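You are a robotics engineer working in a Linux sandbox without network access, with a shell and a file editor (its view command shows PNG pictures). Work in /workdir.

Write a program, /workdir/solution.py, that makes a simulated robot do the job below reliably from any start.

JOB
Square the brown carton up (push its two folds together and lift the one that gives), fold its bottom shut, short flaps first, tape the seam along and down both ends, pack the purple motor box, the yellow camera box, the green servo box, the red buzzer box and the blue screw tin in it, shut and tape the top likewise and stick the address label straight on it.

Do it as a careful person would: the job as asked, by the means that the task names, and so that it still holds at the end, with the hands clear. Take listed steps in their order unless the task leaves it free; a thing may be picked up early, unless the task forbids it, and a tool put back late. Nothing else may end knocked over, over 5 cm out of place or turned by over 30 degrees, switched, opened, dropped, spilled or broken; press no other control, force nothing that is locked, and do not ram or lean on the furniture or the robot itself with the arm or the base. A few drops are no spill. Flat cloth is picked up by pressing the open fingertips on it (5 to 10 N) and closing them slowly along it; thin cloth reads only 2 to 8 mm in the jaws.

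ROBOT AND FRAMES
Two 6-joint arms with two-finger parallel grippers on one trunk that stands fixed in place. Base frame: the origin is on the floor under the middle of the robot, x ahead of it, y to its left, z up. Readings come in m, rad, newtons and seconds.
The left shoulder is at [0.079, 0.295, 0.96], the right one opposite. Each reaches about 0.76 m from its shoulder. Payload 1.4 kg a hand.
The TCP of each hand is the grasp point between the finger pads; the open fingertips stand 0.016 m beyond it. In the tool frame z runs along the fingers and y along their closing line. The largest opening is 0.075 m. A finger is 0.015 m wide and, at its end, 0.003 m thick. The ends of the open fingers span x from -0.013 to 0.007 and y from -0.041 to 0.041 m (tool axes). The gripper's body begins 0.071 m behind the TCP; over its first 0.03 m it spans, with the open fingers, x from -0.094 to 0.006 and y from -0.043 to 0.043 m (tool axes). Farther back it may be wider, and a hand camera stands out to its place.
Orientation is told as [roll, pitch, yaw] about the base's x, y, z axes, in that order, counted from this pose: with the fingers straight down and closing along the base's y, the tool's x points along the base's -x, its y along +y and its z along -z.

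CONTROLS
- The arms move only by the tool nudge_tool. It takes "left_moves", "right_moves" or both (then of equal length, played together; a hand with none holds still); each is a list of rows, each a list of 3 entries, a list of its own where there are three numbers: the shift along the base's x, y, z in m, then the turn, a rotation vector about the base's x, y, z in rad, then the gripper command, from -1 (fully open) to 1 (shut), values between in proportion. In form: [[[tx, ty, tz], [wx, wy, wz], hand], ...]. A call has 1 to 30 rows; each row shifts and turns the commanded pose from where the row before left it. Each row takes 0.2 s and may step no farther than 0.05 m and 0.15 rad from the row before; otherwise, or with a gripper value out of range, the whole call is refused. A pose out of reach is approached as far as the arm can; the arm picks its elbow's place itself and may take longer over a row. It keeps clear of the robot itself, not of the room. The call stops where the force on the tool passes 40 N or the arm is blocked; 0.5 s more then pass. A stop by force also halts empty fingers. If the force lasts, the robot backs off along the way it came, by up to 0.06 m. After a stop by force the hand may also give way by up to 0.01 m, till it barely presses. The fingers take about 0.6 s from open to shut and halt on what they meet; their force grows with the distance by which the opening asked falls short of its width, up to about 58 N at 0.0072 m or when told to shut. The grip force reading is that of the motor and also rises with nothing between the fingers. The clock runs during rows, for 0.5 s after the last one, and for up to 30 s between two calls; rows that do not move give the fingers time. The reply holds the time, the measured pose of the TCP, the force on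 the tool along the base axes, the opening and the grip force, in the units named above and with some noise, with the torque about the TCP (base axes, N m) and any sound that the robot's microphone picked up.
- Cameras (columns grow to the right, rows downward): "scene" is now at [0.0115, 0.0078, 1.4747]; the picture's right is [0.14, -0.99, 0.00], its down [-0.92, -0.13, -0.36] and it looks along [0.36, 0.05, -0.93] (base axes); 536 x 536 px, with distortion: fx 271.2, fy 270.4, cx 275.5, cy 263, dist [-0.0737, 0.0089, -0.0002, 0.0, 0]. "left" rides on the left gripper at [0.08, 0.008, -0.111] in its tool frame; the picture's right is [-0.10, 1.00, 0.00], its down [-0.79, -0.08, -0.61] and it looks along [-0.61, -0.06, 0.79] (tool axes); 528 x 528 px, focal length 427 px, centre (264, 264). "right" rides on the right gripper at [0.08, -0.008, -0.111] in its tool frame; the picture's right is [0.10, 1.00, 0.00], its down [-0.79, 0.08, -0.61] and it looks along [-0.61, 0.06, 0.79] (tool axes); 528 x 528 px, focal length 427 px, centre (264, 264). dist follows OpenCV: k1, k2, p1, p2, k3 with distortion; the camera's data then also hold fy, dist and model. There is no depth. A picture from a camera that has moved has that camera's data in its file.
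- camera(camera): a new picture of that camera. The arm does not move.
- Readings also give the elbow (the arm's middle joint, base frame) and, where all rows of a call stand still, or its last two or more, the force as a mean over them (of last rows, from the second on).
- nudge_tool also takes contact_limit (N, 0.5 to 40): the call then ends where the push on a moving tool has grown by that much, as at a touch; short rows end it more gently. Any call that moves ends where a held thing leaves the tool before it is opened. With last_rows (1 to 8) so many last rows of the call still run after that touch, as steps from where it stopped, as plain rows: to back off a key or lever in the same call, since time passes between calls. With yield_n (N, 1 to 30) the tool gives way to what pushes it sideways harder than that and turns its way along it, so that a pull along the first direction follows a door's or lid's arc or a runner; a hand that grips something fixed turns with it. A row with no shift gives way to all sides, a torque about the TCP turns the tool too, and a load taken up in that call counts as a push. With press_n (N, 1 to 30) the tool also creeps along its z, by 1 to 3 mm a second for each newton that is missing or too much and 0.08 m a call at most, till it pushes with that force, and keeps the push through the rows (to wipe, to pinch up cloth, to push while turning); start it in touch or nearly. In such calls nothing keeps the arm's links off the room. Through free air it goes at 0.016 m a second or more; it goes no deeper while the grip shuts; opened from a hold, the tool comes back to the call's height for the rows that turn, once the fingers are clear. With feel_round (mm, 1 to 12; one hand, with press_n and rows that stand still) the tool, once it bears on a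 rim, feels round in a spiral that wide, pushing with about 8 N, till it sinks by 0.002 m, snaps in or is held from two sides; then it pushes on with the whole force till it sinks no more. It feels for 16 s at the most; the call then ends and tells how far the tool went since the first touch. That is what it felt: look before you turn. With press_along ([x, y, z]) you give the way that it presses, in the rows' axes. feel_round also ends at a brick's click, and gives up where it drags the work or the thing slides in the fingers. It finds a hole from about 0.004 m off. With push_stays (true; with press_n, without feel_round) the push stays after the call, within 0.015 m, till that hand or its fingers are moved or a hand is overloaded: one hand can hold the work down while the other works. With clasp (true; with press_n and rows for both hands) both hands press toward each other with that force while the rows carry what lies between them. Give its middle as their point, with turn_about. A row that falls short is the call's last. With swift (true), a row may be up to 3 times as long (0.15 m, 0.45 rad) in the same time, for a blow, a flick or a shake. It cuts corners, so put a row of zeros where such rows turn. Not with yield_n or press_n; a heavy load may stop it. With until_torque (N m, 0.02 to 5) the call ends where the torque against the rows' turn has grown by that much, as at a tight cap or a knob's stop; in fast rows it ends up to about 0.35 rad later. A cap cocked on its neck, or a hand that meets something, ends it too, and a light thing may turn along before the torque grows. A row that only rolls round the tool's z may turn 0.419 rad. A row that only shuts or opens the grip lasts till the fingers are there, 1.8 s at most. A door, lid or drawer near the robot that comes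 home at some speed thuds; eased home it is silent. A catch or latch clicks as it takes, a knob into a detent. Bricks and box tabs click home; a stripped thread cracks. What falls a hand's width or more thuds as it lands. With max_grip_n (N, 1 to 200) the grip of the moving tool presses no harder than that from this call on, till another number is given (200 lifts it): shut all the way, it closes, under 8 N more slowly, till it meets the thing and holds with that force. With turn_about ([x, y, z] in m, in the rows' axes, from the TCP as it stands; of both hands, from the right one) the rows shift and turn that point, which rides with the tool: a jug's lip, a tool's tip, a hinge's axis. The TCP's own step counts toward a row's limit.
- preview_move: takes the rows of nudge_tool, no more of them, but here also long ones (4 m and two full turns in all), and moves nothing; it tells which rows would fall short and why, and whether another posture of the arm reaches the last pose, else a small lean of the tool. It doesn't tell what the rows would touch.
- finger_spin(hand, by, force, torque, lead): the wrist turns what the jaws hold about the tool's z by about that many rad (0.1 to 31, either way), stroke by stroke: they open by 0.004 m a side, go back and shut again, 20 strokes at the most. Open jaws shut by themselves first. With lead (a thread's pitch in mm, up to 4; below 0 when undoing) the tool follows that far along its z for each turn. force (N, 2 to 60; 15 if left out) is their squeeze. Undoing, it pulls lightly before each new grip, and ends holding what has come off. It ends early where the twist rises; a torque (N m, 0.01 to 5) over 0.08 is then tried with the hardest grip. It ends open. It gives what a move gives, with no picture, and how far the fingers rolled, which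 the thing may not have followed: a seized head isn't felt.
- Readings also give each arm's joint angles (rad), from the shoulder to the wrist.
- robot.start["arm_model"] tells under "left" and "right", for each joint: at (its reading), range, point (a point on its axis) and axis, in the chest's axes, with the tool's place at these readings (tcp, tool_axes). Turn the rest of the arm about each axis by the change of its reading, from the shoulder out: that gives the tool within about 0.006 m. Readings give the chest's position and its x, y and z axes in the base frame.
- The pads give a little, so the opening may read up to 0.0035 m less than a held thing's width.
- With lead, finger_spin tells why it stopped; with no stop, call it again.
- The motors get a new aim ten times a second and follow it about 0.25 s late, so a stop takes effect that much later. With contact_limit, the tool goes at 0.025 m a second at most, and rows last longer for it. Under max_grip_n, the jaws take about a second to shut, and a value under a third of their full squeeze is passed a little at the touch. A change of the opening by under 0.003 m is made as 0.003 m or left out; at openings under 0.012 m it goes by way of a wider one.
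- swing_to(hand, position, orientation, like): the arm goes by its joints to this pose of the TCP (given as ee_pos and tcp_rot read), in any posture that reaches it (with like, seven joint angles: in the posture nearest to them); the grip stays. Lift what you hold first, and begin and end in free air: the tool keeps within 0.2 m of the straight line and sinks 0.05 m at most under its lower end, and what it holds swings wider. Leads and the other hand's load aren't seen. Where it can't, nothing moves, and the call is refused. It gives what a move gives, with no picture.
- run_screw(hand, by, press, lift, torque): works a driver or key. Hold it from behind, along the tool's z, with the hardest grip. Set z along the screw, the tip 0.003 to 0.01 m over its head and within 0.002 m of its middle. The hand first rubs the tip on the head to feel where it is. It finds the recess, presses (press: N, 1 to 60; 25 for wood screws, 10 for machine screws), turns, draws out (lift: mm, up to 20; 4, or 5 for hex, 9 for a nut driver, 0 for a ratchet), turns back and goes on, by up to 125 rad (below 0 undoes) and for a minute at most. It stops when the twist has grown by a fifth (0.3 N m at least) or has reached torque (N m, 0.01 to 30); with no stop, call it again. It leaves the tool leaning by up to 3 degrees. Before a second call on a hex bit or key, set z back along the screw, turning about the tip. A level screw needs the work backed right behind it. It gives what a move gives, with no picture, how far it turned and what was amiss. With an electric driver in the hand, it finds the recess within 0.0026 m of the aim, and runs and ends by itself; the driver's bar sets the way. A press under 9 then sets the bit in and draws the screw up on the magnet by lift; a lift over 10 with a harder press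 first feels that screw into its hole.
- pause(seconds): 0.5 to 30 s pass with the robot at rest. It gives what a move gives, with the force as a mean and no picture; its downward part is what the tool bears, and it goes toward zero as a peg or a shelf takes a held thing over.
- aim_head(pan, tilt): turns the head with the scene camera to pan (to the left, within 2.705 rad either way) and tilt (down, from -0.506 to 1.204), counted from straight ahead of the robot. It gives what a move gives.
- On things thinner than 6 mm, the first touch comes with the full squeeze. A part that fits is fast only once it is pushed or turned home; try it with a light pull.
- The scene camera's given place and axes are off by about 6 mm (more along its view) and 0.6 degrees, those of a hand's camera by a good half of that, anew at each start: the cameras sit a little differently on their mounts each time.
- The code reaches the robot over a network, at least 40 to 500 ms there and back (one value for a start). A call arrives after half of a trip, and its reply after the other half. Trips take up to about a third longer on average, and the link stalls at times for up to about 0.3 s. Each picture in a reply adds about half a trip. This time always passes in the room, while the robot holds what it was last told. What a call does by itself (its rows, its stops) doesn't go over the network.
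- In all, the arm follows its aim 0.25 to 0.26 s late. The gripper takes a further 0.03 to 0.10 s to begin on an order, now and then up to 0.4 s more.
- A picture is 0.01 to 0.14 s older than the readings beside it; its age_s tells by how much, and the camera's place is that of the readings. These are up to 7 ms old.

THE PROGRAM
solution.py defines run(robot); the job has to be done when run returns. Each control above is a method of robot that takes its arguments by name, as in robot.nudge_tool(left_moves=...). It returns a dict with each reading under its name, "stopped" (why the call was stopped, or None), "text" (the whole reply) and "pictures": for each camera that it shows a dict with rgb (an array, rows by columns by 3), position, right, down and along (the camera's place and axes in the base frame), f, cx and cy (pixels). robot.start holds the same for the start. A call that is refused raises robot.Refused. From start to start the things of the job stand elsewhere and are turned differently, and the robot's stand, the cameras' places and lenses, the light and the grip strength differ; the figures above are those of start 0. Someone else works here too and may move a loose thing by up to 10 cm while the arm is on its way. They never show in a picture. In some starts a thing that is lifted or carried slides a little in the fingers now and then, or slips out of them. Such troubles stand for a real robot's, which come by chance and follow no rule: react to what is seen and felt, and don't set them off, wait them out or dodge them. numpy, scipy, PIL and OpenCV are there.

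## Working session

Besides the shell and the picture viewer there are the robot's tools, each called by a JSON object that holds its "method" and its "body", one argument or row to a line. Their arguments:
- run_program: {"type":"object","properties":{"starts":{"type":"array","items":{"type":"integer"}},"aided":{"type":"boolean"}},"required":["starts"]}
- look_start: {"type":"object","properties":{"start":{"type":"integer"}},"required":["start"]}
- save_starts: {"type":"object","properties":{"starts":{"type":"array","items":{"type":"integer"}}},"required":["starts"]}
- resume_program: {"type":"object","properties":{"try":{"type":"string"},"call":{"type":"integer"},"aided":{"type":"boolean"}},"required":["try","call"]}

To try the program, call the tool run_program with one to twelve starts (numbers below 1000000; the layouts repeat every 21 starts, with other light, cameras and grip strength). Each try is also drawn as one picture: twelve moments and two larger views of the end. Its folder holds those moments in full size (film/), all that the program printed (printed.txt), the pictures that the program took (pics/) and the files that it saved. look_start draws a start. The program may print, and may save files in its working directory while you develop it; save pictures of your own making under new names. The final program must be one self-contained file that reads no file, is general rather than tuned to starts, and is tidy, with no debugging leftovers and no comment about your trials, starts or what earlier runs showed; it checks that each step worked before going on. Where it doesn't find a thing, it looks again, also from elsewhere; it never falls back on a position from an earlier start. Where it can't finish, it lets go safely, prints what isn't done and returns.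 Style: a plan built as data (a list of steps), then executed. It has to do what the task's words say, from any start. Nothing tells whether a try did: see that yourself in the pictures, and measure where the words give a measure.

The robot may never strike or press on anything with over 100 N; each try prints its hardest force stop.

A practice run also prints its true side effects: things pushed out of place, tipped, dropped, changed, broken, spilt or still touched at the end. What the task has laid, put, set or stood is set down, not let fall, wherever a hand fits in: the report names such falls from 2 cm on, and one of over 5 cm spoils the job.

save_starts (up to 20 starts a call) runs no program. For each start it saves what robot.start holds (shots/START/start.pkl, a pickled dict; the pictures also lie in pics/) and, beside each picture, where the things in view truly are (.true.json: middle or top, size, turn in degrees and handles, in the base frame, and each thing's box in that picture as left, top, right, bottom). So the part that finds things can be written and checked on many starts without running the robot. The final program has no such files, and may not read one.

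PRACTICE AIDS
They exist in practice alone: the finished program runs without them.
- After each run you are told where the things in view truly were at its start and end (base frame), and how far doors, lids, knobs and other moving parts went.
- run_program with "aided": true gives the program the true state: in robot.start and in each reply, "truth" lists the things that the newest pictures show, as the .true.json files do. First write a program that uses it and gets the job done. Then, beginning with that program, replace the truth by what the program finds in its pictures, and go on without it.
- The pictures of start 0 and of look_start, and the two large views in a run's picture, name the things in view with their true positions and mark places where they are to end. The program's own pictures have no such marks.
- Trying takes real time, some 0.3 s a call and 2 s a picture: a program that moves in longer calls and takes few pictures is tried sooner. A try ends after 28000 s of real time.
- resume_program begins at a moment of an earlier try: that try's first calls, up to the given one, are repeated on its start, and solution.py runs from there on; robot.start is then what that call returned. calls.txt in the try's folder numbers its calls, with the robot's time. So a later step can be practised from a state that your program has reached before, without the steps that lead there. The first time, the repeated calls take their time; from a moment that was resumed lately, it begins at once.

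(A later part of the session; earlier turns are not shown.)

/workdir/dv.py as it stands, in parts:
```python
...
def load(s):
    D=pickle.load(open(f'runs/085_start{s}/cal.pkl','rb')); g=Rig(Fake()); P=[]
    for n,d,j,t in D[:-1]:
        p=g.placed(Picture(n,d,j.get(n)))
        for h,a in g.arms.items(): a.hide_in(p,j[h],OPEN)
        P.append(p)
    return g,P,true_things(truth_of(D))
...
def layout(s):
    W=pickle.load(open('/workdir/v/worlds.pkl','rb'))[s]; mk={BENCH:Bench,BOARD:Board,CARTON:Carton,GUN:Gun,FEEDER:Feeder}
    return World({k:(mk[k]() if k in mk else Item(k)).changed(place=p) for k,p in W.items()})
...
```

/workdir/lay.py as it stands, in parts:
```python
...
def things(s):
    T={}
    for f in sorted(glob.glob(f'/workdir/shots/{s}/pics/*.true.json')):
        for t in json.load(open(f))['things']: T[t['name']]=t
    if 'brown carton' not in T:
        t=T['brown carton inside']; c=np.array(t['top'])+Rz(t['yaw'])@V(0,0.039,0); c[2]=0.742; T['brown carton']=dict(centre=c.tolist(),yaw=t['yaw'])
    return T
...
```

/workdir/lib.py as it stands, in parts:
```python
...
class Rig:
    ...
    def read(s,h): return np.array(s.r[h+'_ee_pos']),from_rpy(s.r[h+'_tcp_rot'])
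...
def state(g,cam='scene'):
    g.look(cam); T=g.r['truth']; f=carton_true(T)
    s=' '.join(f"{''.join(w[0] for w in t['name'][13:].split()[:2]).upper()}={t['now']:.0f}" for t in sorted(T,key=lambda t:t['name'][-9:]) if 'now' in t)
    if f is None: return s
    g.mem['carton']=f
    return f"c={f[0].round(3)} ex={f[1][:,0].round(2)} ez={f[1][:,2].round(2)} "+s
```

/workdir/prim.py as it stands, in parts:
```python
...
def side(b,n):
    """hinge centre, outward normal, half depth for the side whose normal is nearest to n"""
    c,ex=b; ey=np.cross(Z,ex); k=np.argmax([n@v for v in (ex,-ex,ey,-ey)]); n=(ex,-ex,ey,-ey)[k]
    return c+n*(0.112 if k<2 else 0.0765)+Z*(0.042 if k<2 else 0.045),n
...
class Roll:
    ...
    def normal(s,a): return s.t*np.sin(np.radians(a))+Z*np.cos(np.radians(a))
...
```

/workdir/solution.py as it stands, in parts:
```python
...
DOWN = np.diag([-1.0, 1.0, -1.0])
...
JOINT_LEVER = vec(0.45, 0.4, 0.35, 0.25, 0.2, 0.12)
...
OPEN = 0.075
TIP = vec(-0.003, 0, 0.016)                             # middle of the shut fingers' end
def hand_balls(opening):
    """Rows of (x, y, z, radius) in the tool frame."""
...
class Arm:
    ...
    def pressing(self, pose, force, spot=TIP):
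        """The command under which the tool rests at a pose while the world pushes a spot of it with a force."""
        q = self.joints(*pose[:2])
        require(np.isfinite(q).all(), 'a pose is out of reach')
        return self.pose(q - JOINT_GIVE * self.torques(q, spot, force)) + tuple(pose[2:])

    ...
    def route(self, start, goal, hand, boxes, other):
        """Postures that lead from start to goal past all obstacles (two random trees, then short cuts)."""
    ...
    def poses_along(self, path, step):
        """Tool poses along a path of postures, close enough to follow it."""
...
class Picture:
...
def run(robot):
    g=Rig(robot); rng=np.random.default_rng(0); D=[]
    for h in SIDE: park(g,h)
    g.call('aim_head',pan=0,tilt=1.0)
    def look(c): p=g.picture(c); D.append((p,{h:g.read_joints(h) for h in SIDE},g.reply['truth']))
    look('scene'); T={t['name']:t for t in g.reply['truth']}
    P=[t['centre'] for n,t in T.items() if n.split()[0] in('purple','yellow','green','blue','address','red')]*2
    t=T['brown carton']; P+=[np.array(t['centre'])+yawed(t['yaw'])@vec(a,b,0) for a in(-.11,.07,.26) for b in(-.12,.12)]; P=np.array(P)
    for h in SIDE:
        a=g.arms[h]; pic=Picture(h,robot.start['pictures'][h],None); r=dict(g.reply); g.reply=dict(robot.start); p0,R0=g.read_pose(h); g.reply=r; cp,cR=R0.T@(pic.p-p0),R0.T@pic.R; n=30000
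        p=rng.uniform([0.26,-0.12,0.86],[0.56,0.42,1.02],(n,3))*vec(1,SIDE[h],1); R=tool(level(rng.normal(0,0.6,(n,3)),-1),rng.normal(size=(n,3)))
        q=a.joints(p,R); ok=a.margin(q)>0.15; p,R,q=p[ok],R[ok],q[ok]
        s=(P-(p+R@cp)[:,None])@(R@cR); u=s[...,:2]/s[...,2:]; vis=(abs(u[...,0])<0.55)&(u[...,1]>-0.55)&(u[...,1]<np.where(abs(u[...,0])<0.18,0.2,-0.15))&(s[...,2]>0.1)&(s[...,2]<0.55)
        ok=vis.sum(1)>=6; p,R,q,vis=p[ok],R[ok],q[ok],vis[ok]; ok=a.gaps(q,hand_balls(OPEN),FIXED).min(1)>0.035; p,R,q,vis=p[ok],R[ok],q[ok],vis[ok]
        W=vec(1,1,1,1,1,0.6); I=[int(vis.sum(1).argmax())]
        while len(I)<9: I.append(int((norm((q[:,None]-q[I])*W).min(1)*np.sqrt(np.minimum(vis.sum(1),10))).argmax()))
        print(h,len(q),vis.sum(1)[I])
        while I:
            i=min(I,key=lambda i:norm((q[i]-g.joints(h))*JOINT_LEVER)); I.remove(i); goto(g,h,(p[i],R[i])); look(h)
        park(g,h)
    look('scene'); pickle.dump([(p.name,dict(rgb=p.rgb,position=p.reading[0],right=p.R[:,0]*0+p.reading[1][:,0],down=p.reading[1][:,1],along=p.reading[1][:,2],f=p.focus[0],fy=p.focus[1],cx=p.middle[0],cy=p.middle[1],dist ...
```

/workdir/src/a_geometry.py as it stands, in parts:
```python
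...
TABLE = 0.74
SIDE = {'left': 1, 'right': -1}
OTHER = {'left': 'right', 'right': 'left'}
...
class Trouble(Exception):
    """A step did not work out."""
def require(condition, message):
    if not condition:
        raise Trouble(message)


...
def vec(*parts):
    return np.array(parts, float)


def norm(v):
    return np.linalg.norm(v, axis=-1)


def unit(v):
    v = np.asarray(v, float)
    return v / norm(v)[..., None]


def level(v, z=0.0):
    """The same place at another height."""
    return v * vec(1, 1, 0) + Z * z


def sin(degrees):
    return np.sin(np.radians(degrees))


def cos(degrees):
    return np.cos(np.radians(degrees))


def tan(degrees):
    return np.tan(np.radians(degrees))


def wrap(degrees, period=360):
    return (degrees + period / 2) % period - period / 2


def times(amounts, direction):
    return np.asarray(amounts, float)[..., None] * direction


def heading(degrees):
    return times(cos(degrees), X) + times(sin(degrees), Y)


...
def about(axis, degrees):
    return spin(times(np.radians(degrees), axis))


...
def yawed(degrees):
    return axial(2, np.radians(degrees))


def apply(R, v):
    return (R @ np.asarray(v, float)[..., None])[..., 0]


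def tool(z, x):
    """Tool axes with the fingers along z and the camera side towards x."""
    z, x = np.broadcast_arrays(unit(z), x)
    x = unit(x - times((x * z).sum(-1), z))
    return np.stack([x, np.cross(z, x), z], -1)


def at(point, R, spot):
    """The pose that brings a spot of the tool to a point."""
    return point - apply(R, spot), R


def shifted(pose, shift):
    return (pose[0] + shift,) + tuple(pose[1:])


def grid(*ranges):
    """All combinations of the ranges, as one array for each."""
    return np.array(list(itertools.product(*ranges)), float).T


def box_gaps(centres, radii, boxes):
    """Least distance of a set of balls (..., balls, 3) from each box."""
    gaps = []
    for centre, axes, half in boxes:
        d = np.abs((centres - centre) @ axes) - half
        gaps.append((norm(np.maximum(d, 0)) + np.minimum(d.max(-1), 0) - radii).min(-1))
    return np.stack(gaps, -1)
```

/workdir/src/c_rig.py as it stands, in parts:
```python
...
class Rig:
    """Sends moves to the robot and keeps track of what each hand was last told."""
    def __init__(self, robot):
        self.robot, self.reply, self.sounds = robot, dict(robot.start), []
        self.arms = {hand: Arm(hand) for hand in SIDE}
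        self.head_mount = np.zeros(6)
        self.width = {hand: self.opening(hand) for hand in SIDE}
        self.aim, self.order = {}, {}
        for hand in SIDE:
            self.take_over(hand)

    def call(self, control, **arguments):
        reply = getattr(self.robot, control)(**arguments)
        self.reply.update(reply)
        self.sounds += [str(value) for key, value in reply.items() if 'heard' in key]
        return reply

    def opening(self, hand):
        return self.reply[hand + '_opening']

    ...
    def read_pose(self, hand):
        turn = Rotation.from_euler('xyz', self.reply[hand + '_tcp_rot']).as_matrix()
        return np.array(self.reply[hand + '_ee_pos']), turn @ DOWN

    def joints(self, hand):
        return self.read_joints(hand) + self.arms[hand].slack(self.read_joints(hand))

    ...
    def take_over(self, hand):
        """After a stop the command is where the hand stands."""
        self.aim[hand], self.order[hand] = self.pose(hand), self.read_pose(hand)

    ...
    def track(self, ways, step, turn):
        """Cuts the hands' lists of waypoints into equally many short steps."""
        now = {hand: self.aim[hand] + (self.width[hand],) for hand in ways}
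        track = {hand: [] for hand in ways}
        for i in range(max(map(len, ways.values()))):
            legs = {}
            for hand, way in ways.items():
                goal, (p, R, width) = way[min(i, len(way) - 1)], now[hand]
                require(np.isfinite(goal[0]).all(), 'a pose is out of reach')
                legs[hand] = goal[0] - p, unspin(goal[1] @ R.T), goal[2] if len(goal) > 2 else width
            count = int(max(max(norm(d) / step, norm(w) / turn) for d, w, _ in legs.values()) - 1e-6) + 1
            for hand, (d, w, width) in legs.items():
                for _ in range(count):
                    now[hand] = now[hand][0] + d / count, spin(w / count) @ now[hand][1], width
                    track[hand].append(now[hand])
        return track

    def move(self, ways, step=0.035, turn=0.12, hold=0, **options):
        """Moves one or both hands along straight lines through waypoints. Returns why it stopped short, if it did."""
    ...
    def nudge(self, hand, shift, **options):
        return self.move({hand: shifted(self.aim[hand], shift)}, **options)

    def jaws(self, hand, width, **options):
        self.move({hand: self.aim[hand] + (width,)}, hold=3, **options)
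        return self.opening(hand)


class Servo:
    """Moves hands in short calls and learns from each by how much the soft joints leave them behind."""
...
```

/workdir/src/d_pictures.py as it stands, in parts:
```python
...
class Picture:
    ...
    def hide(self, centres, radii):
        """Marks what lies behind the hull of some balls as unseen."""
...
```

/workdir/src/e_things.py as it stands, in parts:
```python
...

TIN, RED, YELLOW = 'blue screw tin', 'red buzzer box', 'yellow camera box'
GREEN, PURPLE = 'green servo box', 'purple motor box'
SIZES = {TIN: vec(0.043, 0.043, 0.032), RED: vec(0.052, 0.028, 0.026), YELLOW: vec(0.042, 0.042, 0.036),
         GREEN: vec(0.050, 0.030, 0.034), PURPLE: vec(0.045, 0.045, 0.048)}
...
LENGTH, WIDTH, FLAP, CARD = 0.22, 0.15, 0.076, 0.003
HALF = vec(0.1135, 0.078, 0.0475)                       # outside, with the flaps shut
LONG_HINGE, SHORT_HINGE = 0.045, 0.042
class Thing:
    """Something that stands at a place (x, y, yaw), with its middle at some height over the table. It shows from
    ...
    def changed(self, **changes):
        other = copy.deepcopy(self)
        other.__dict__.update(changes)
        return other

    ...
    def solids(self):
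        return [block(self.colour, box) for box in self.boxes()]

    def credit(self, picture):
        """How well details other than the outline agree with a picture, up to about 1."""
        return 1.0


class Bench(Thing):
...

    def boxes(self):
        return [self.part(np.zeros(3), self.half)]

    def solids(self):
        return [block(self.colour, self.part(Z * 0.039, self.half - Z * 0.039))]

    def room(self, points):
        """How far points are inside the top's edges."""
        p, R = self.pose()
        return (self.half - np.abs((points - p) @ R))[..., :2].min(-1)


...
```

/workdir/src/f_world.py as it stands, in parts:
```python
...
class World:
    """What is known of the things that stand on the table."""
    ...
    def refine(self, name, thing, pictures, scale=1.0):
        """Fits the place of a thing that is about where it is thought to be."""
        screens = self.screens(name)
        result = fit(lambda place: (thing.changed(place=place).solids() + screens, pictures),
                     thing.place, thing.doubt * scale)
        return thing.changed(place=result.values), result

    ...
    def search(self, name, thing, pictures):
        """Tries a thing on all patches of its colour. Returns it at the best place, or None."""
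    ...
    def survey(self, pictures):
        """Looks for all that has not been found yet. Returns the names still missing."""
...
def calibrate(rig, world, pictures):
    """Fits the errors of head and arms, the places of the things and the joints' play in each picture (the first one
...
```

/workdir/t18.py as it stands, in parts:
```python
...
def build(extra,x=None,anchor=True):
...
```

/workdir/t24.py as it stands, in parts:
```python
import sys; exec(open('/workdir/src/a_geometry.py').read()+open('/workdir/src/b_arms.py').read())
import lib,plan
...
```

View /workdir/v/a.png

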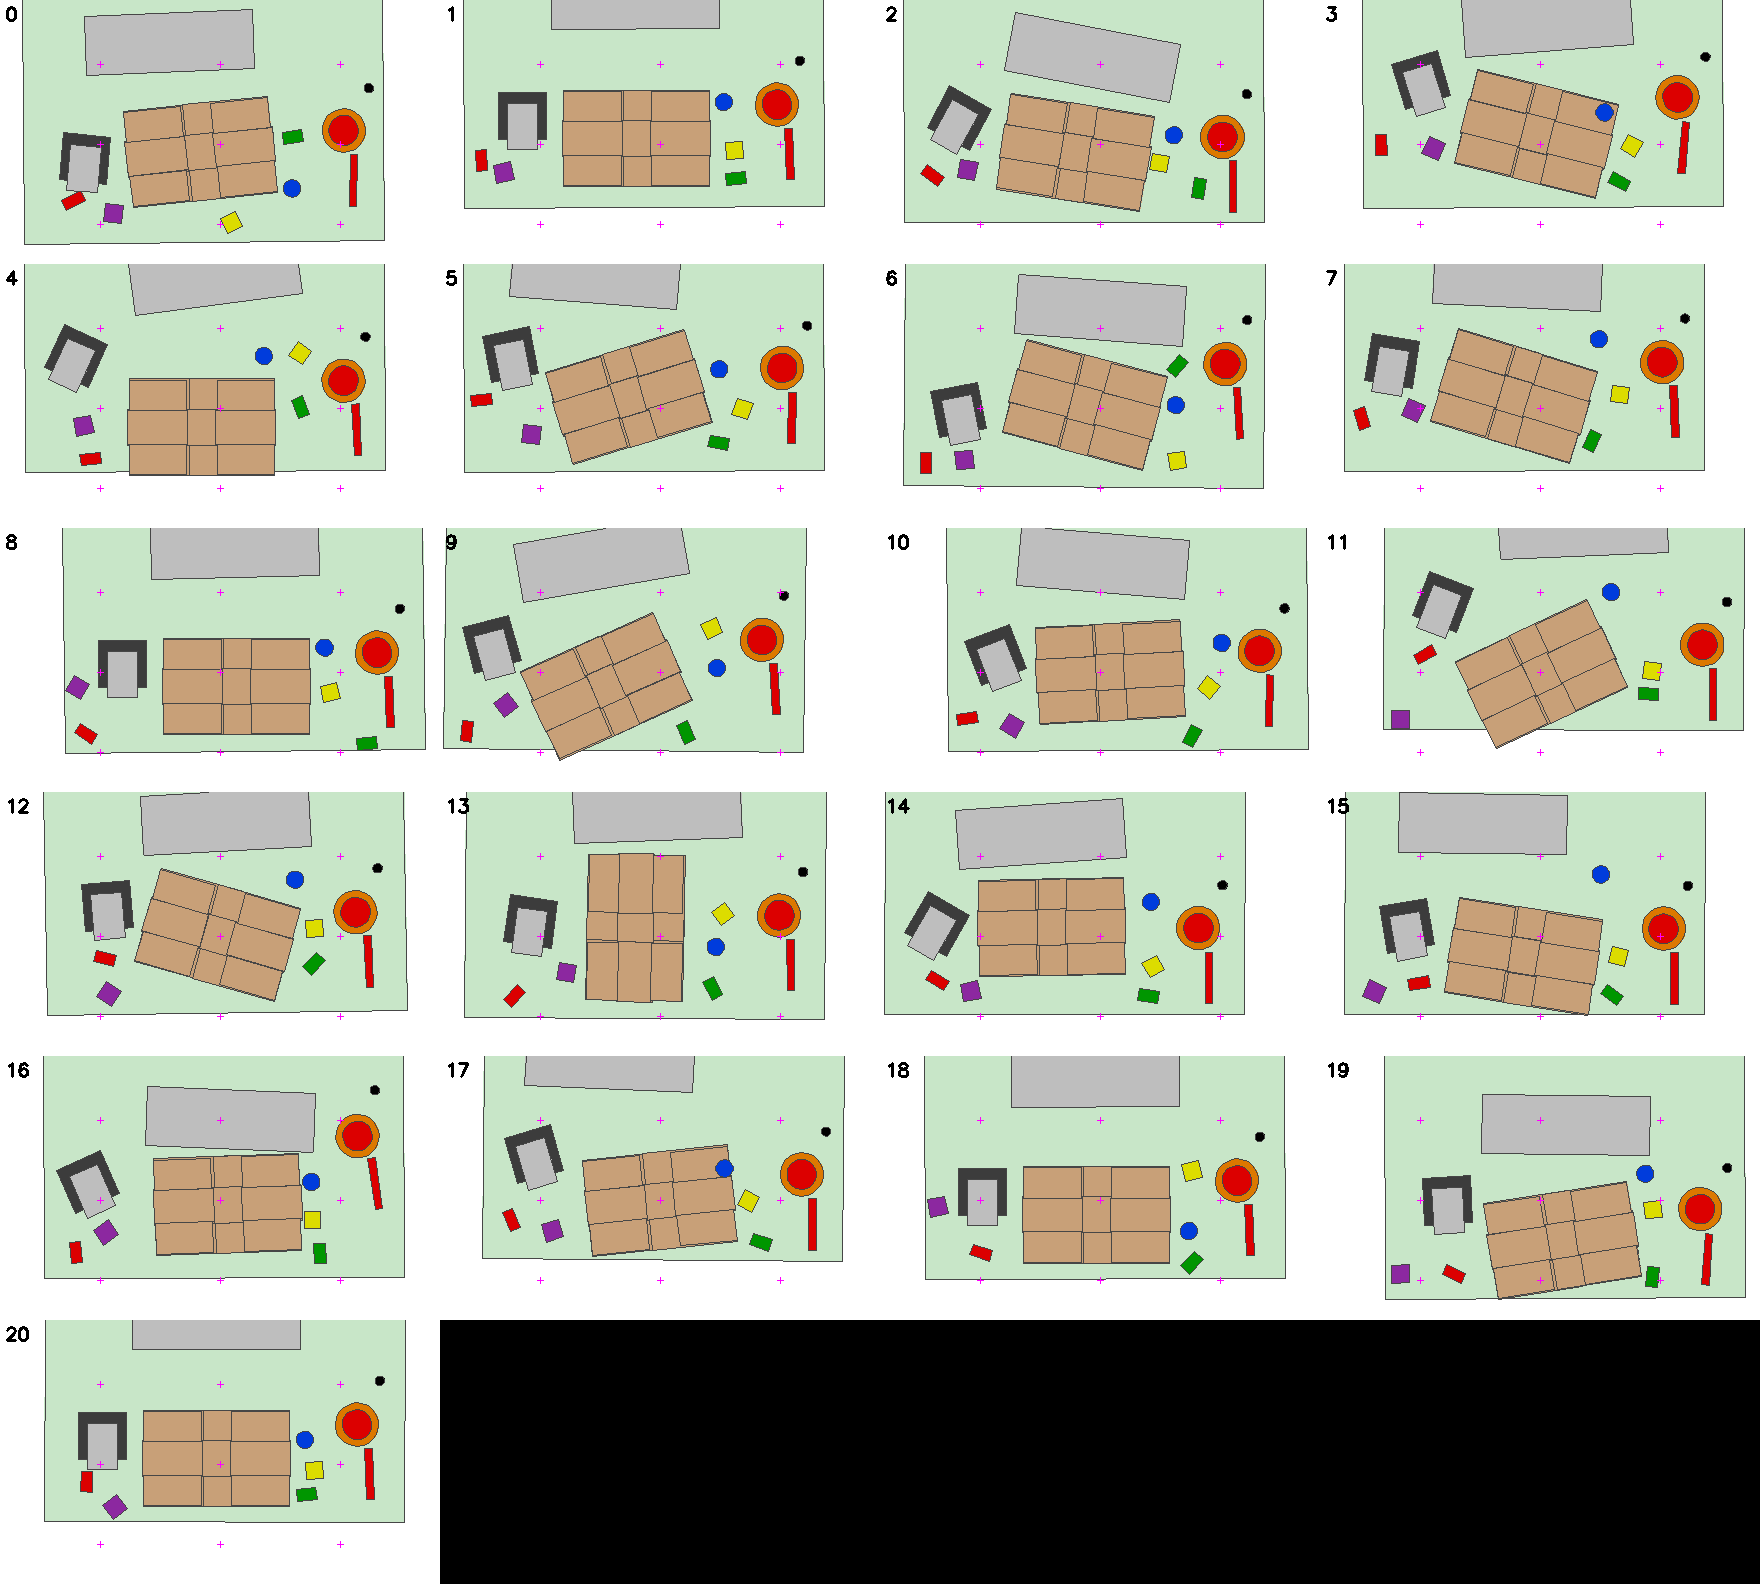

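```bash
cd /workdir
python - <<'E'
import pickle,numpy as np
W=pickle.load(open('/workdir/v/worlds.pkl','rb')); W[3]['blue screw tin']=np.array([.62,-.23,0]); W[17]['blue screw tin']=np.array([.58,-.215,0]); pickle.dump(W,open('/workdir/v/worlds.pkl','wb'))
s=open('/workdir/src/c_rig.py').read()
s=s.replace("""        self.aim, self.order = {}, {}
        for hand in SIDE:
            self.take_over(hand)
""","""        self.aim, self.order, self.eye = {}, {}, {}
        for hand in SIDE:
            self.take_over(hand)
            (p, R), camera = self.read_pose(hand), Picture(hand, robot.start['pictures'][hand], None)
            self.eye[hand] = (camera.p - p) @ R, R.T @ camera.R
""")
open('/workdir/src/c_rig.py','w').write(s)
s=open('/workdir/src/e_things.py').read()
s=s.replace('''    def credit(self, picture):
        """How well details''','''    def balls(self, radius=0.012):
        """Centres and radii of balls spread over the thing."""
        centres = [box.centre + grid(*(np.linspace(-h, h, 1 + int(h / 0.012)) * (h >= 0.012) for h in box.half)).T
                   @ box.axes.T for box in self.boxes()]
        return np.concatenate(centres), np.full(sum(map(len, centres)), radius)

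    def credit(self, picture):
        """How well details''')
s=s.replace('''    def boxes(self):
        """Each wall''','''    def side(self, direction):
        """Index, upper hinge and outward normal of the wall that faces most nearly in a direction."""
        walls = self.boxes()[::3]
        i = int(np.argmax([wall.axes[:, 2] @ direction for wall in walls]))
        return i, walls[i].centre + Z * walls[i].half[0], walls[i].axes[:, 2]

    def without(self, *sides):
        """The plates, except for the upper flaps on some sides."""
        return [plate for i, plate in enumerate(self.boxes()) if i not in [3 * side + 2 for side in sides]]

    def boxes(self):
        """Each wall''')
open('/workdir/src/e_things.py','w').write(s)
s=open('/workdir/src/a_geometry.py').read()
s=s.replace('''def at(point, R, spot):''','''def leaning(direction, degrees):
    """Downwards, tipped towards a level direction."""
    return times(tan(degrees), direction) - Z


def at(point, R, spot):''')
s=s.replace('''def grid(*ranges):
    """All combinations of the ranges, as one array for each."""
    return np.array(list(itertools.product(*ranges)), float).T
''','''def grid(*ranges):
    """All combinations of the ranges, as one array for each."""
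    return np.array(list(itertools.product(*ranges)), float).T


def options(*ranges):
    """The same as columns, to be broadcast against the waypoints of a move."""
    return grid(*ranges)[..., None]


def joined(*ball_sets):
    """Several sets of balls (centres, radii) as one."""
    return (np.concatenate([centres.reshape(-1, 3) for centres, _ in ball_sets]),
            np.concatenate([np.broadcast_to(radii, centres.shape[:-1]).ravel() for centres, radii in ball_sets]))
''')
open('/workdir/src/a_geometry.py','w').write(s)
E
cat > src/g_cell.py <<'E'

# ---------------------------------------------------------------------------------------------------------------------
# The work cell: choosing poses, travelling and looking
# ---------------------------------------------------------------------------------------------------------------------

Choice = namedtuple('Choice', 'score hand index way blockers swept')
NO_LOAD = np.zeros((0, 4))
HEAD_TILT = 1.0


class InTheWay(Trouble):
    """Some of the things to be packed stand where a move needs room."""

    def __init__(self, names, swept):
        super().__init__('no room because of the ' + ' and the '.join(names))
        self.names, self.swept = names, swept


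class Moved(Trouble):
    """A thing is no longer where the move was planned for."""


def best_of(*choices):
    """The best of some choices, provided that it is possible and nothing stands in its way."""
    best = max(choices, key=lambda choice: choice.score)
    require(best.way, 'no pose of the hand has the reach and the room')
    if best.blockers:
        raise InTheWay(best.blockers, best.swept)
    return best


class Cell:
    def __init__(self, robot):
        self.rig, self.world = Rig(robot), World()
        self.load = dict.fromkeys(SIDE, NO_LOAD)        # balls of what each hand carries, in its tool frame
        self.padding = 0.025                            # added to the hands until the arms are calibrated
        self.notes = {}

    @property
    def carton(self):
        return self.world[CARTON]

    def expect(self, name, **changes):
        self.world.things[name] = self.world[name].changed(**changes)

    def hand(self, hand, width=None):
        fingers = hand_balls(self.rig.width[hand] if width is None else width)
        return np.vstack([fingers, self.load[hand]]) + vec(0, 0, 0, self.padding)

    def arm_balls(self, hand):
        return self.rig.arms[hand].balls(self.rig.joints(hand), self.hand(hand))

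    def items(self, *left_out):
        return [name for name in self.world.things if name in SIZES and name not in left_out]

    def choose(self, hand, poses, width, cost=0.0, skip=(), extra=(), other=None, room=0.012, load=NO_LOAD):
        """Picks from poses (options by waypoints) the option with the most reach and room and the least cost.
        skip names things that may be touched; extra boxes and the other arm's balls may not."""
        arm, items, balls = self.rig.arms[hand], self.items(*skip), np.vstack([self.hand(hand, width), load])
        p, R = poses[0], np.broadcast_to(poses[1], poses[0].shape + (3,))
        q = arm.joints(p, R)
        margin = arm.margin(q).min(1)
        hope = np.where(margin > 0.03, np.minimum(margin, 0.25) - np.ravel(cost), -np.inf)
        boxes = [self.world[name].boxes()[0] for name in items] + self.world.boxes(*skip, *items) + list(extra)
        score, index, order = -np.inf, None, np.argsort(-hope)
        for some in np.split(order, range(30, len(order), 30)):
            if not len(some := some[hope[some] > score]):
                break
            gaps = arm.gaps(q[some], balls, boxes, other).min(1)
            blocked = gaps[:, :len(items)] < 0.003
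            tightest = np.minimum(np.where(blocked, 1, gaps[:, :len(items)]).min(1, initial=room),
                                  gaps[:, len(items):].min(1))
            scores = np.where(tightest > 0.001, hope[some] - 0.3 * (1 - tightest / room) - blocked.sum(1), -np.inf)
            if scores.max() > score:
                score, index, blockers = scores.max(), some[scores.argmax()], blocked[scores.argmax()]
        if index is None:
            return Choice(score, hand, None, [], [], None)
        return Choice(score, hand, index, list(zip(p[index], R[index])), list(itertools.compress(items, blockers)),
                      joined(arm.balls(q[index], balls)))

    def need_room(self, swept, *skip):
        """Makes sure that no thing to be packed stands within some balls."""
        names = [name for name in self.items(*skip) if box_gaps(*swept, self.world[name].boxes()).min() < 0]
        if names:
            raise InTheWay(names, swept)

    def go(self, ways, **options):
        stopped = self.rig.move(ways, **options)
        require(not stopped, f'a move was stopped: {stopped}')

    def travel(self, hand, pose, width=None, skip=()):
        """Takes a hand to a pose through free air."""
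        rig, arm = self.rig, self.rig.arms[hand]
        width = rig.width[hand] if width is None else width
        start, goal = arm.joints(*rig.aim[hand]), arm.joints(*pose[:2])
        require(arm.margin(goal) > 0, 'a pose is out of reach')
        path = arm.route(start if arm.margin(start) > -0.2 else rig.joints(hand), goal,
                         self.hand(hand, max(width, rig.width[hand])), self.world.boxes(*skip),
                         self.arm_balls(OTHER[hand]))
        way = arm.poses_along(path, 0.025 if len(self.load[hand]) else 0.035)
        self.go({hand: [pose + (width,) for pose in way]}, step=0.04, hold=1)

    def park(self, *hands):
        """Takes hands out of the way and out of the head's view."""
        for hand in hands or SIDE:
            pose = vec(0.33, 0.42 * SIDE[hand], 1.05), about(Y, -25) @ DOWN
            if norm(self.rig.aim[hand][0] - pose[0]) > 0.03:
                self.travel(hand, pose)

    def touch(self, hand):
        """Lowers a hand that is just over a surface until it meets it."""
        require(self.rig.nudge(hand, -0.03 * Z, step=0.005, contact_limit=3), 'the hand met nothing')
        return self.rig.pose(hand)[0][2]

    def pictures(self, *cameras):
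        pictures = [self.rig.picture(camera) for camera in cameras]
        for picture, hand in itertools.product(pictures, SIDE):
            p, R = self.rig.pose(hand)
            for ball in self.load[hand]:
                picture.hide((p + R @ ball[:3])[None], ball[3:] + 0.005)
        return pictures

    def view(self, hand, target, direction, distance):
        """A picture of a point from the hand's camera, taken from about a direction and distance."""
        rng, (spot, axes), arm = np.random.default_rng(0), self.rig.eye[hand], self.rig.arms[hand]
        along = unit(unit(direction) + rng.normal(0, 0.3, (3000, 3)) * rng.random((3000, 1)))
        far = distance * np.exp(rng.normal(0, 0.12, 3000))
        R = tool(along, rng.normal(size=(3000, 3))) @ about(X, -12) @ axes.T
        p, R = at(target - times(far, along), R, spot)
        cost = (np.arccos(np.minimum(along @ unit(direction), 1)) + np.abs(np.log(far / distance))
                + 0.4 * np.nan_to_num(norm((arm.joints(p, R) - self.rig.joints(hand)) * JOINT_LEVER)))
        choice = self.choose(hand, (p[:, None], R[:, None]), None, cost, other=self.arm_balls(OTHER[hand]), room=0.05)
        require(choice.way and not choice.blockers, 'the hand finds no place to look from')
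        self.travel(hand, choice.way[0])
        return self.pictures(hand)[0]

    def other_views(self):
        """Pictures of the table from ever other places."""
        self.park()
        yield self.pictures('scene')
        for pan in (0.3, -0.3):
            self.rig.call('aim_head', pan=pan, tilt=HEAD_TILT + 0.1)
            pictures = self.pictures('scene')
            self.rig.call('aim_head', pan=0, tilt=HEAD_TILT)
            yield pictures
        for y, hand in itertools.product((0.27, 0.08), SIDE):
            picture = self.view(hand, vec(0.5, y * SIDE[hand], TABLE), leaning(X, 15), 0.36)
            self.park(hand)
            yield [picture]

    def follow(self, name, pictures):
        """Updates a thing's place from pictures. Returns False where they should show it but do not."""
        thing, result = self.world.refine(name, self.world[name], pictures)
        if result.seen < 0.35:
            return True
        if result.match < GOOD_MATCH:
            thing = self.world.search(name, self.world[name], pictures)
        if thing:
            self.world.things[name] = thing
        return bool(thing)

    def look(self, *names):
        """Looks at the table afresh. The named things are searched for until they are found."""
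        self.park()
        pictures = self.pictures('scene')
        loose = [name for name in self.world.things if name not in (BENCH, BOARD)]
        lost = [name for name in loose if not self.follow(name, pictures)]
        views = self.other_views()
        while lost := [name for name in lost if name in names]:
            pictures = next(views, None)
            require(pictures, f'the {lost[0]} is nowhere to be seen')
            for name in lost[:]:
                if found := self.world.search(name, self.world[name], pictures):
                    self.world.things[name] = found
                    lost.remove(name)

    def confirm(self, name, way, *cameras):
        """A last look before the hand closes in. Returns the waypoints, shifted along with the thing."""
        before = self.world[name]
        after, result = self.world.refine(name, before, self.pictures(*cameras))
        if result.seen < 0.25:
            return way
        if result.match < GOOD_MATCH or norm(after.place[:2] - before.place[:2]) > 0.012:
            raise Moved(f'the {name} is not where it was')
        if getattr(before, 'round', False):
            after.place[2] = before.place[2]
        self.world.things[name] = after
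        (p0, R0), (p1, R1) = before.pose(), after.pose()
        return [(p1 + R1 @ R0.T @ (pose[0] - p0), R1 @ R0.T @ pose[1]) + tuple(pose[2:]) for pose in way]

    def measure_carton(self, pictures, place=1.0, skew=0.0, flaps=0.0):
        """Fits the carton's place, skew and upper flaps, each within some doubt. Returns how well it matches."""
        carton, screens = self.carton, self.world.screens(CARTON)
        expected = np.r_[carton.place, carton.skew, carton.flaps[1]]
        spread = np.r_[carton.doubt * place, skew, np.broadcast_to(flaps, 4)]

        def shaped(some):
            values = expected.copy()
            values[spread > 0] = some
            return carton.changed(place=values[:3], skew=values[3], flaps=np.array([carton.flaps[0], values[4:]]))

        result = fit(lambda some: (shaped(some).solids() + screens, pictures), expected[spread > 0],
                     spread[spread > 0], (1, 0.5, 0.25))
        if result.match > GOOD_MATCH:
            self.world.things[CARTON] = shaped(result.values)
        return result.match

    def see_carton(self, place=2.0, skew=0.0, flaps=0.0):
        """Parks the arms and measures the carton, which has to be in about the expected state."""
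        self.park()
        pictures = self.pictures('scene')
        if self.measure_carton(pictures, place, skew, flaps) <= GOOD_MATCH:
            self.look(CARTON)
            require(self.measure_carton(pictures, place, skew, flaps) > GOOD_MATCH, 'the carton is not as expected')
        return self.carton


def calibration_poses(cell, hand, count):
    """Postures, as different as can be, in which the hand's camera sees much of the things."""
    rng, arm, (spot, axes) = np.random.default_rng(0), cell.rig.arms[hand], cell.rig.eye[hand]
    marks = [thing.pose()[0] for name, thing in cell.world.things.items() if name not in (BENCH, BOARD, CARTON)] * 2
    marks = np.array(marks + [plate.centre for plate in cell.carton.boxes()[6:]])
    p = rng.uniform((0.26, -0.12, 0.87), (0.56, 0.42, 1.02), (30000, 3)) * vec(1, SIDE[hand], 1)
    R = tool(level(rng.normal(0, 0.6, p.shape), -1), rng.normal(size=p.shape))
    rays = marks - (p + R @ spot)[:, None]
    x, y, depth = np.moveaxis(rays @ (R @ axes), 2, 0)
    in_view = (np.abs(x) < 0.55 * depth) & (y > -0.55 * depth) & (y < np.where(np.abs(x) < 0.18 * depth, 0.2, -0.15) * depth)
    shown = (in_view & (depth < 0.5) & (unit(rays)[..., 2] < -0.45)).sum(1)
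    q = arm.joints(p, R)
    good = np.flatnonzero((arm.margin(q) > 0.15) & (shown >= 5))
    good = good[arm.gaps(q[good], cell.hand(hand, OPEN), cell.world.boxes()).min(1) > 0.035]
    picks = [good[shown[good].argmax()]]
    while len(picks) < count:
        novelty = norm((q[good, None] - q[picks]) * vec(1, 1, 1, 1, 1, 0.6)).min(1)
        picks.append(good[np.argmax(novelty * np.sqrt(np.minimum(shown[good], 10)))])
    now = cell.rig.joints(hand)
    while picks:
        picks.sort(key=lambda i: -norm((q[i] - now) * JOINT_LEVER))
        now = q[picks.pop()]
        yield arm.pose(now)


def get_ready(cell):
    """Finds all things and calibrates the robot against them."""
    rig = cell.rig
    rig.call('aim_head', pan=0, tilt=HEAD_TILT)
    cell.world = World()
    for pictures in cell.other_views():
        if not (missing := cell.world.survey(pictures)):
            break
    require(not missing, 'not found: ' + ', '.join(missing))
    pictures = cell.pictures('scene')
    for hand in SIDE:
        for pose in calibration_poses(cell, hand, 9):
            cell.travel(hand, pose, OPEN)
            pictures += cell.pictures(hand)
        cell.park(hand)
    match, count = calibrate(rig, cell.world, pictures)
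    require(match > GOOD_MATCH and count >= 6, 'the pictures of the hands do not agree')
    cell.padding = 0.0
    for name in (BENCH, BOARD):
        cell.world.things[name] = cell.world.refine(name, cell.world[name], pictures[:1])[0]

E
cat > src/h_opening.py <<'E'

# ---------------------------------------------------------------------------------------------------------------------
# Squaring the carton up and standing it on end
# ---------------------------------------------------------------------------------------------------------------------

OVERFOLD = 133                                          # the folds spring back from here to square
PINCH = 0.057                                           # how far from its hinge a flap is pinched


def lying_frame(carton):
    """The middle of the wall on the table, the way to the fold that stays down, and the way to the bottom flaps."""
    p, R = Thing.pose(carton)
    return level(p, TABLE), R[:, 0], R[:, 1]


def lean_limit(cell, carton):
    """How far the lying carton can be folded over before it meets something."""
    boxes = cell.world.boxes(CARTON, BENCH, BOARD)
    for skew in range(80, OVERFOLD + 6, 3):
        centres, radii = carton.changed(skew=skew).balls(0.008)
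        middle, along, _ = lying_frame(carton)
        overhang = (centres - middle) @ along > LENGTH / 2 + 0.005
        if overhang.any() and box_gaps(centres[overhang], radii[overhang], boxes).min() < 0:
            return skew - 5
    return OVERFOLD


def plan_hold(cell):
    """Waypoints for the left fingertips: over the flap on the table, on it, and away. While the carton is flat they
    feel the upper layer first and then come to rest on the narrow ledge by which the lower flap juts out."""
    carton = cell.carton
    middle, along, near = lying_frame(carton)
    pitch, turn, aside = options((30, 35, 40, 45), (1, -1), (-0.015, -0.005))
    out, up = vec(0.1, 0.136, 0.1165, 0.15), vec(0.018, 0.007, 0.007, 0.04)
    if carton.skew > 10:
        out, up = vec(0.135, 0.115, 0.105, 0.15), vec(0.03, 0.014, 0.005, 0.04)
    R = tool(leaning(-near, pitch), times(turn, along))
    poses = at(middle + times(aside, along) + times(out, near) + times(up, Z), R, TIP)
    return best_of(cell.choose('left', poses, 0, 0.01 * np.abs(pitch - 35) - aside, (CARTON, BENCH)))


def plan_lift(cell, angles, hold):
    """Waypoints for the right fingertips: beside the fold that gives, under it, along its arc and away."""
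    middle, along, near = lying_frame(cell.carton)
    lean, pitch, aside, turn = options((30, 38, 45), (0, 12, 24, 36), (-0.03, -0.015, 0, 0.015, 0.03), (1, -1))
    a = np.r_[angles[0], angles[0], angles]
    reach = np.r_[0.166, 0.162, np.interp(angles, (100, OVERFOLD), (0.136, 0.13))]
    points = (middle - along * LENGTH / 2 + times(aside, near) - times(reach * cos(a), along)
              + times(0.003 + reach * sin(a) + 0.012 * (np.arange(len(a)) == 0), Z))
    lean = np.minimum(lean + a, np.interp(a, (110, OVERFOLD), (45, 34)))
    R = tool(leaning(along, lean) - times(tan(pitch), near), times(turn, near))
    cost = 0.004 * pitch - 0.004 * lean[:, 2:3] + 2 * np.abs(aside - 0.01)
    return best_of(cell.choose('right', at(points, R, TIP), 0, cost, (CARTON, BENCH), other=hold.swept))


def hold_flap_down(cell, way):
    rig, servo = cell.rig, Servo(cell.rig)
    over, before, on = way[:3]
    servo.go({'left': over})
    if cell.carton.skew < 10:
        error = Z * np.clip(cell.touch('left') - over[0][2] + 0.0058, -0.006, 0.006)
        before, on = shifted(before, error), shifted(on, error)
        cell.go({'left': [over, shifted(before, 0.011 * Z)]}, step=0.01)
    for u in (0, 0, 0.25, 0.5, 0.7, 0.85, 1):
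        servo.go({'left': shifted(before, (on[0] - before[0]) * u)})
    resting = shifted(on, level(servo.lead['left']) - 0.002 * Z)
    cell.go({'left': rig.arms['left'].pressing(resting, 7 * Z)}, step=0.004, hold=2)


def lift_fold(cell, last):
    """The left hand holds the lower flap down while the right one pushes the fold that gives up and over."""
    rig, first = cell.rig, cell.carton.skew
    angles = np.linspace(max(first - 25, 0), last, 2 + int((last - first) / 11))
    hold = plan_hold(cell)
    lift = plan_lift(cell, angles, hold)
    cell.travel('right', shifted(lift.way[0], 0.03 * Z), 0)
    cell.travel('left', shifted(hold.way[0], 0.02 * Z), 0)
    way = cell.confirm(CARTON, hold.way + lift.way, 'scene', 'left')
    held, (over, beside), arc = way[:4], way[4:6], way[6:]
    hold_flap_down(cell, held)
    servo = Servo(rig, 0.012)
    servo.go({'right': over})
    if first < 10:
        cell.touch('right')
        cell.go({'right': shifted(arc[0], Z * (rig.pose('right')[0] - beside[0] - 0.001 * Z))}, step=0.006)
    else:
        servo.go({'right': beside})
    done = 0
    try:
        for done, (angle, pose) in enumerate(zip(angles, arc)):
            if done or first > 10:
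                servo.go({'right': pose}, step=0.012)
            if first < 10 and done == 2:
                flat = cell.carton
                cell.expect(CARTON, skew=angle + 4)
                if cell.measure_carton(cell.pictures('scene', 'left'), 0.7, 5) < GOOD_MATCH or cell.carton.skew < 14:
                    cell.world.things[CARTON] = flat
                    raise Trouble('the carton does not open')
        if last >= OVERFOLD:
            rig.call('pause', seconds=12)
        cell.expect(CARTON, skew=90 if last >= OVERFOLD else max(first, 0.5 * last))
    finally:
        back = [pose for angle, pose in zip(angles[:done + 1], arc) if angle > cell.carton.skew - 28][::-1]
        along = lying_frame(cell.carton)[1]
        rig.move({'right': back + [shifted(back[-1], -0.025 * along), shifted(back[-1], 0.04 * Z - 0.04 * along)]}, 0.02)
        rig.move({'left': [held[2], held[3]]}, 0.015)


def shove(cell):
    """Pushes the half open carton to where its lifted part lay, with both left fingertips low on the leaning wall."""
    carton = cell.carton
    middle, along, near = lying_frame(carton)
    far = next((d for d in (0.07, 0.085, 0.1)
                if lean_limit(cell, carton.changed(place=carton.place - d * along)) >= OVERFOLD), 0.11)
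    cell.need_room(carton.changed(place=carton.place - far * along).balls(0.006))
    lean, pitch, turn, height = options((-15, 0, 15), (0, 15, 30, 45), (1, -1), (0.04, 0.055, 0.07))
    gap, up = vec(0.014, 0.014, -far, 0.025 - far), vec(0.06, 0, 0, 0.05)
    R = tool(leaning(-along, lean) - times(tan(pitch), near), times(turn, along))
    wall = LENGTH / 2 + 0.003 - height / tan(carton.skew)
    poses = at(middle + times(wall + gap, along) + times(height + up, Z), R, TIP - times(0.01 * turn, X))
    leaning_wall = carton.changed(place=carton.place - (far + 0.008) * along).boxes()
    way = best_of(cell.choose('left', poses, 0.045, 0.005 * pitch + height, (CARTON,), leaning_wall)).way
    cell.travel('left', way[0], 0.045)
    cell.go({'left': way[1:]}, step=0.012)
    cell.expect(CARTON, place=carton.place - far * along)


def square_up(cell):
    cell.look(CARTON)
    for _ in range(5):
        carton = cell.carton
        if carton.skew > 83:
            return
        limit = lean_limit(cell, carton)
        if limit < OVERFOLD and carton.skew > 35:
            shove(cell)
        else:
            lift_fold(cell, limit if limit >= OVERFOLD else min(limit, 105))
        cell.see_carton(skew=8)
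    raise Trouble('the carton does not stay square')


def stand_up(cell):
    """Pinches the upper bottom flap, draws the carton near on its far edge and tips it over that edge."""
    cell.look(CARTON)
    carton, rig = cell.carton, cell.rig
    middle, along, near = lying_frame(carton)
    standing = carton.changed(lying=False)
    goal = work_spot(cell, standing, SHORT_FLAP_SPOT)
    tilt = vec(0, 0, 0, 20, 22, 28, 36, 46, 57, 68, 75, 82, 90, 90)
    drawn = vec(0, 0, 0, 0, 0.5, 0.85, 1, 1, 1, 1, 1, 1, 1, 1)
    first, turn, aside, yaw, nearer = options((65, 58), (1, -1), (-0.04, 0, 0.04), (75, 90, 105), (0, 0.03))
    pitch = np.minimum(first, vec(65, 65, 65, 60, 58, 52, 46, 38, 30, 28, 28, 28, 28, 28))
    yaws = carton.place[2] + wrap(yaw - carton.place[2]) * drawn
    edge = middle - near * (LONG_HINGE + FLAP)
    pivot = level(goal, TABLE) - heading(yaw - 90) * HALF[1] - times(nearer, X)
    A, B = yawed(yaws - 90), about(Y, tilt)
    hinge = edge + (pivot - edge) * drawn[:, None] + apply(A @ B, vec(-0.164, 0, 0.155) + times(aside, Y))
    R = A @ tool(leaning(X, pitch), times(turn, Y))
    p = hinge - PINCH * np.where(tilt[:, None] > 70, apply(A @ B, X), R[..., 2])
    p[:, :2] -= times(0.72 * PINCH * cos(pitch[:, :2]), Z)
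    p[:, 0] -= 0.05 * R[:, 0, :, 2]
    p[:, -1] += 0.06 * Z
    cost = (0.004 * (np.abs(yaw - 90) + np.abs(yaw - carton.place[2])) + 2 * np.abs(aside) + 0.01 * (65 - first) + nearer
            + 9 * (cell.world[BENCH].room(pivot) < 0.025 + 0.11 * np.abs(sin(yaw - 90))))
    choice = best_of(*(cell.choose(hand, (p, R), 0.05, cost, (CARTON,)) for hand in SIDE))
    hand, yaw = choice.hand, yaw[choice.index, 0]
    standing.place = level(pivot[choice.index, 0] + heading(yaw - 90) * HALF[1], yaw)
    cell.need_room(standing.balls(0.02))
    cell.travel(hand, choice.way[0], 0.05)
    way = cell.confirm(CARTON, choice.way[:4], 'scene') + choice.way[4:]
    servo = Servo(rig)
    servo.go({hand: way[0]})
    servo.go({hand: way[1]}, step=0.015)
    way = [shifted(pose, servo.lead[hand]) for pose in way]
    cell.go({hand: [way[1] + (0.03,), shifted(way[1], (way[2][0] - way[1][0]) / 2) + (0.015,), way[2] + (0,)]},
            hold=4, max_grip_n=200)
    if rig.opening(hand) < 0.001:
        rig.move({hand: [way[2] + (0.05,)] * 3 + [way[1], way[0]]}, 0.015)
        raise Trouble('the fingers missed the flap')
    cell.go({hand: way[3:10]}, step=0.015, turn=0.06)
    rig.jaws(hand, 0.03)
    cell.go({hand: way[10:]}, step=0.01)
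    cell.world.things[CARTON] = standing
    cell.see_carton(3, 5, 6)

E
```

```text
(no output)
```

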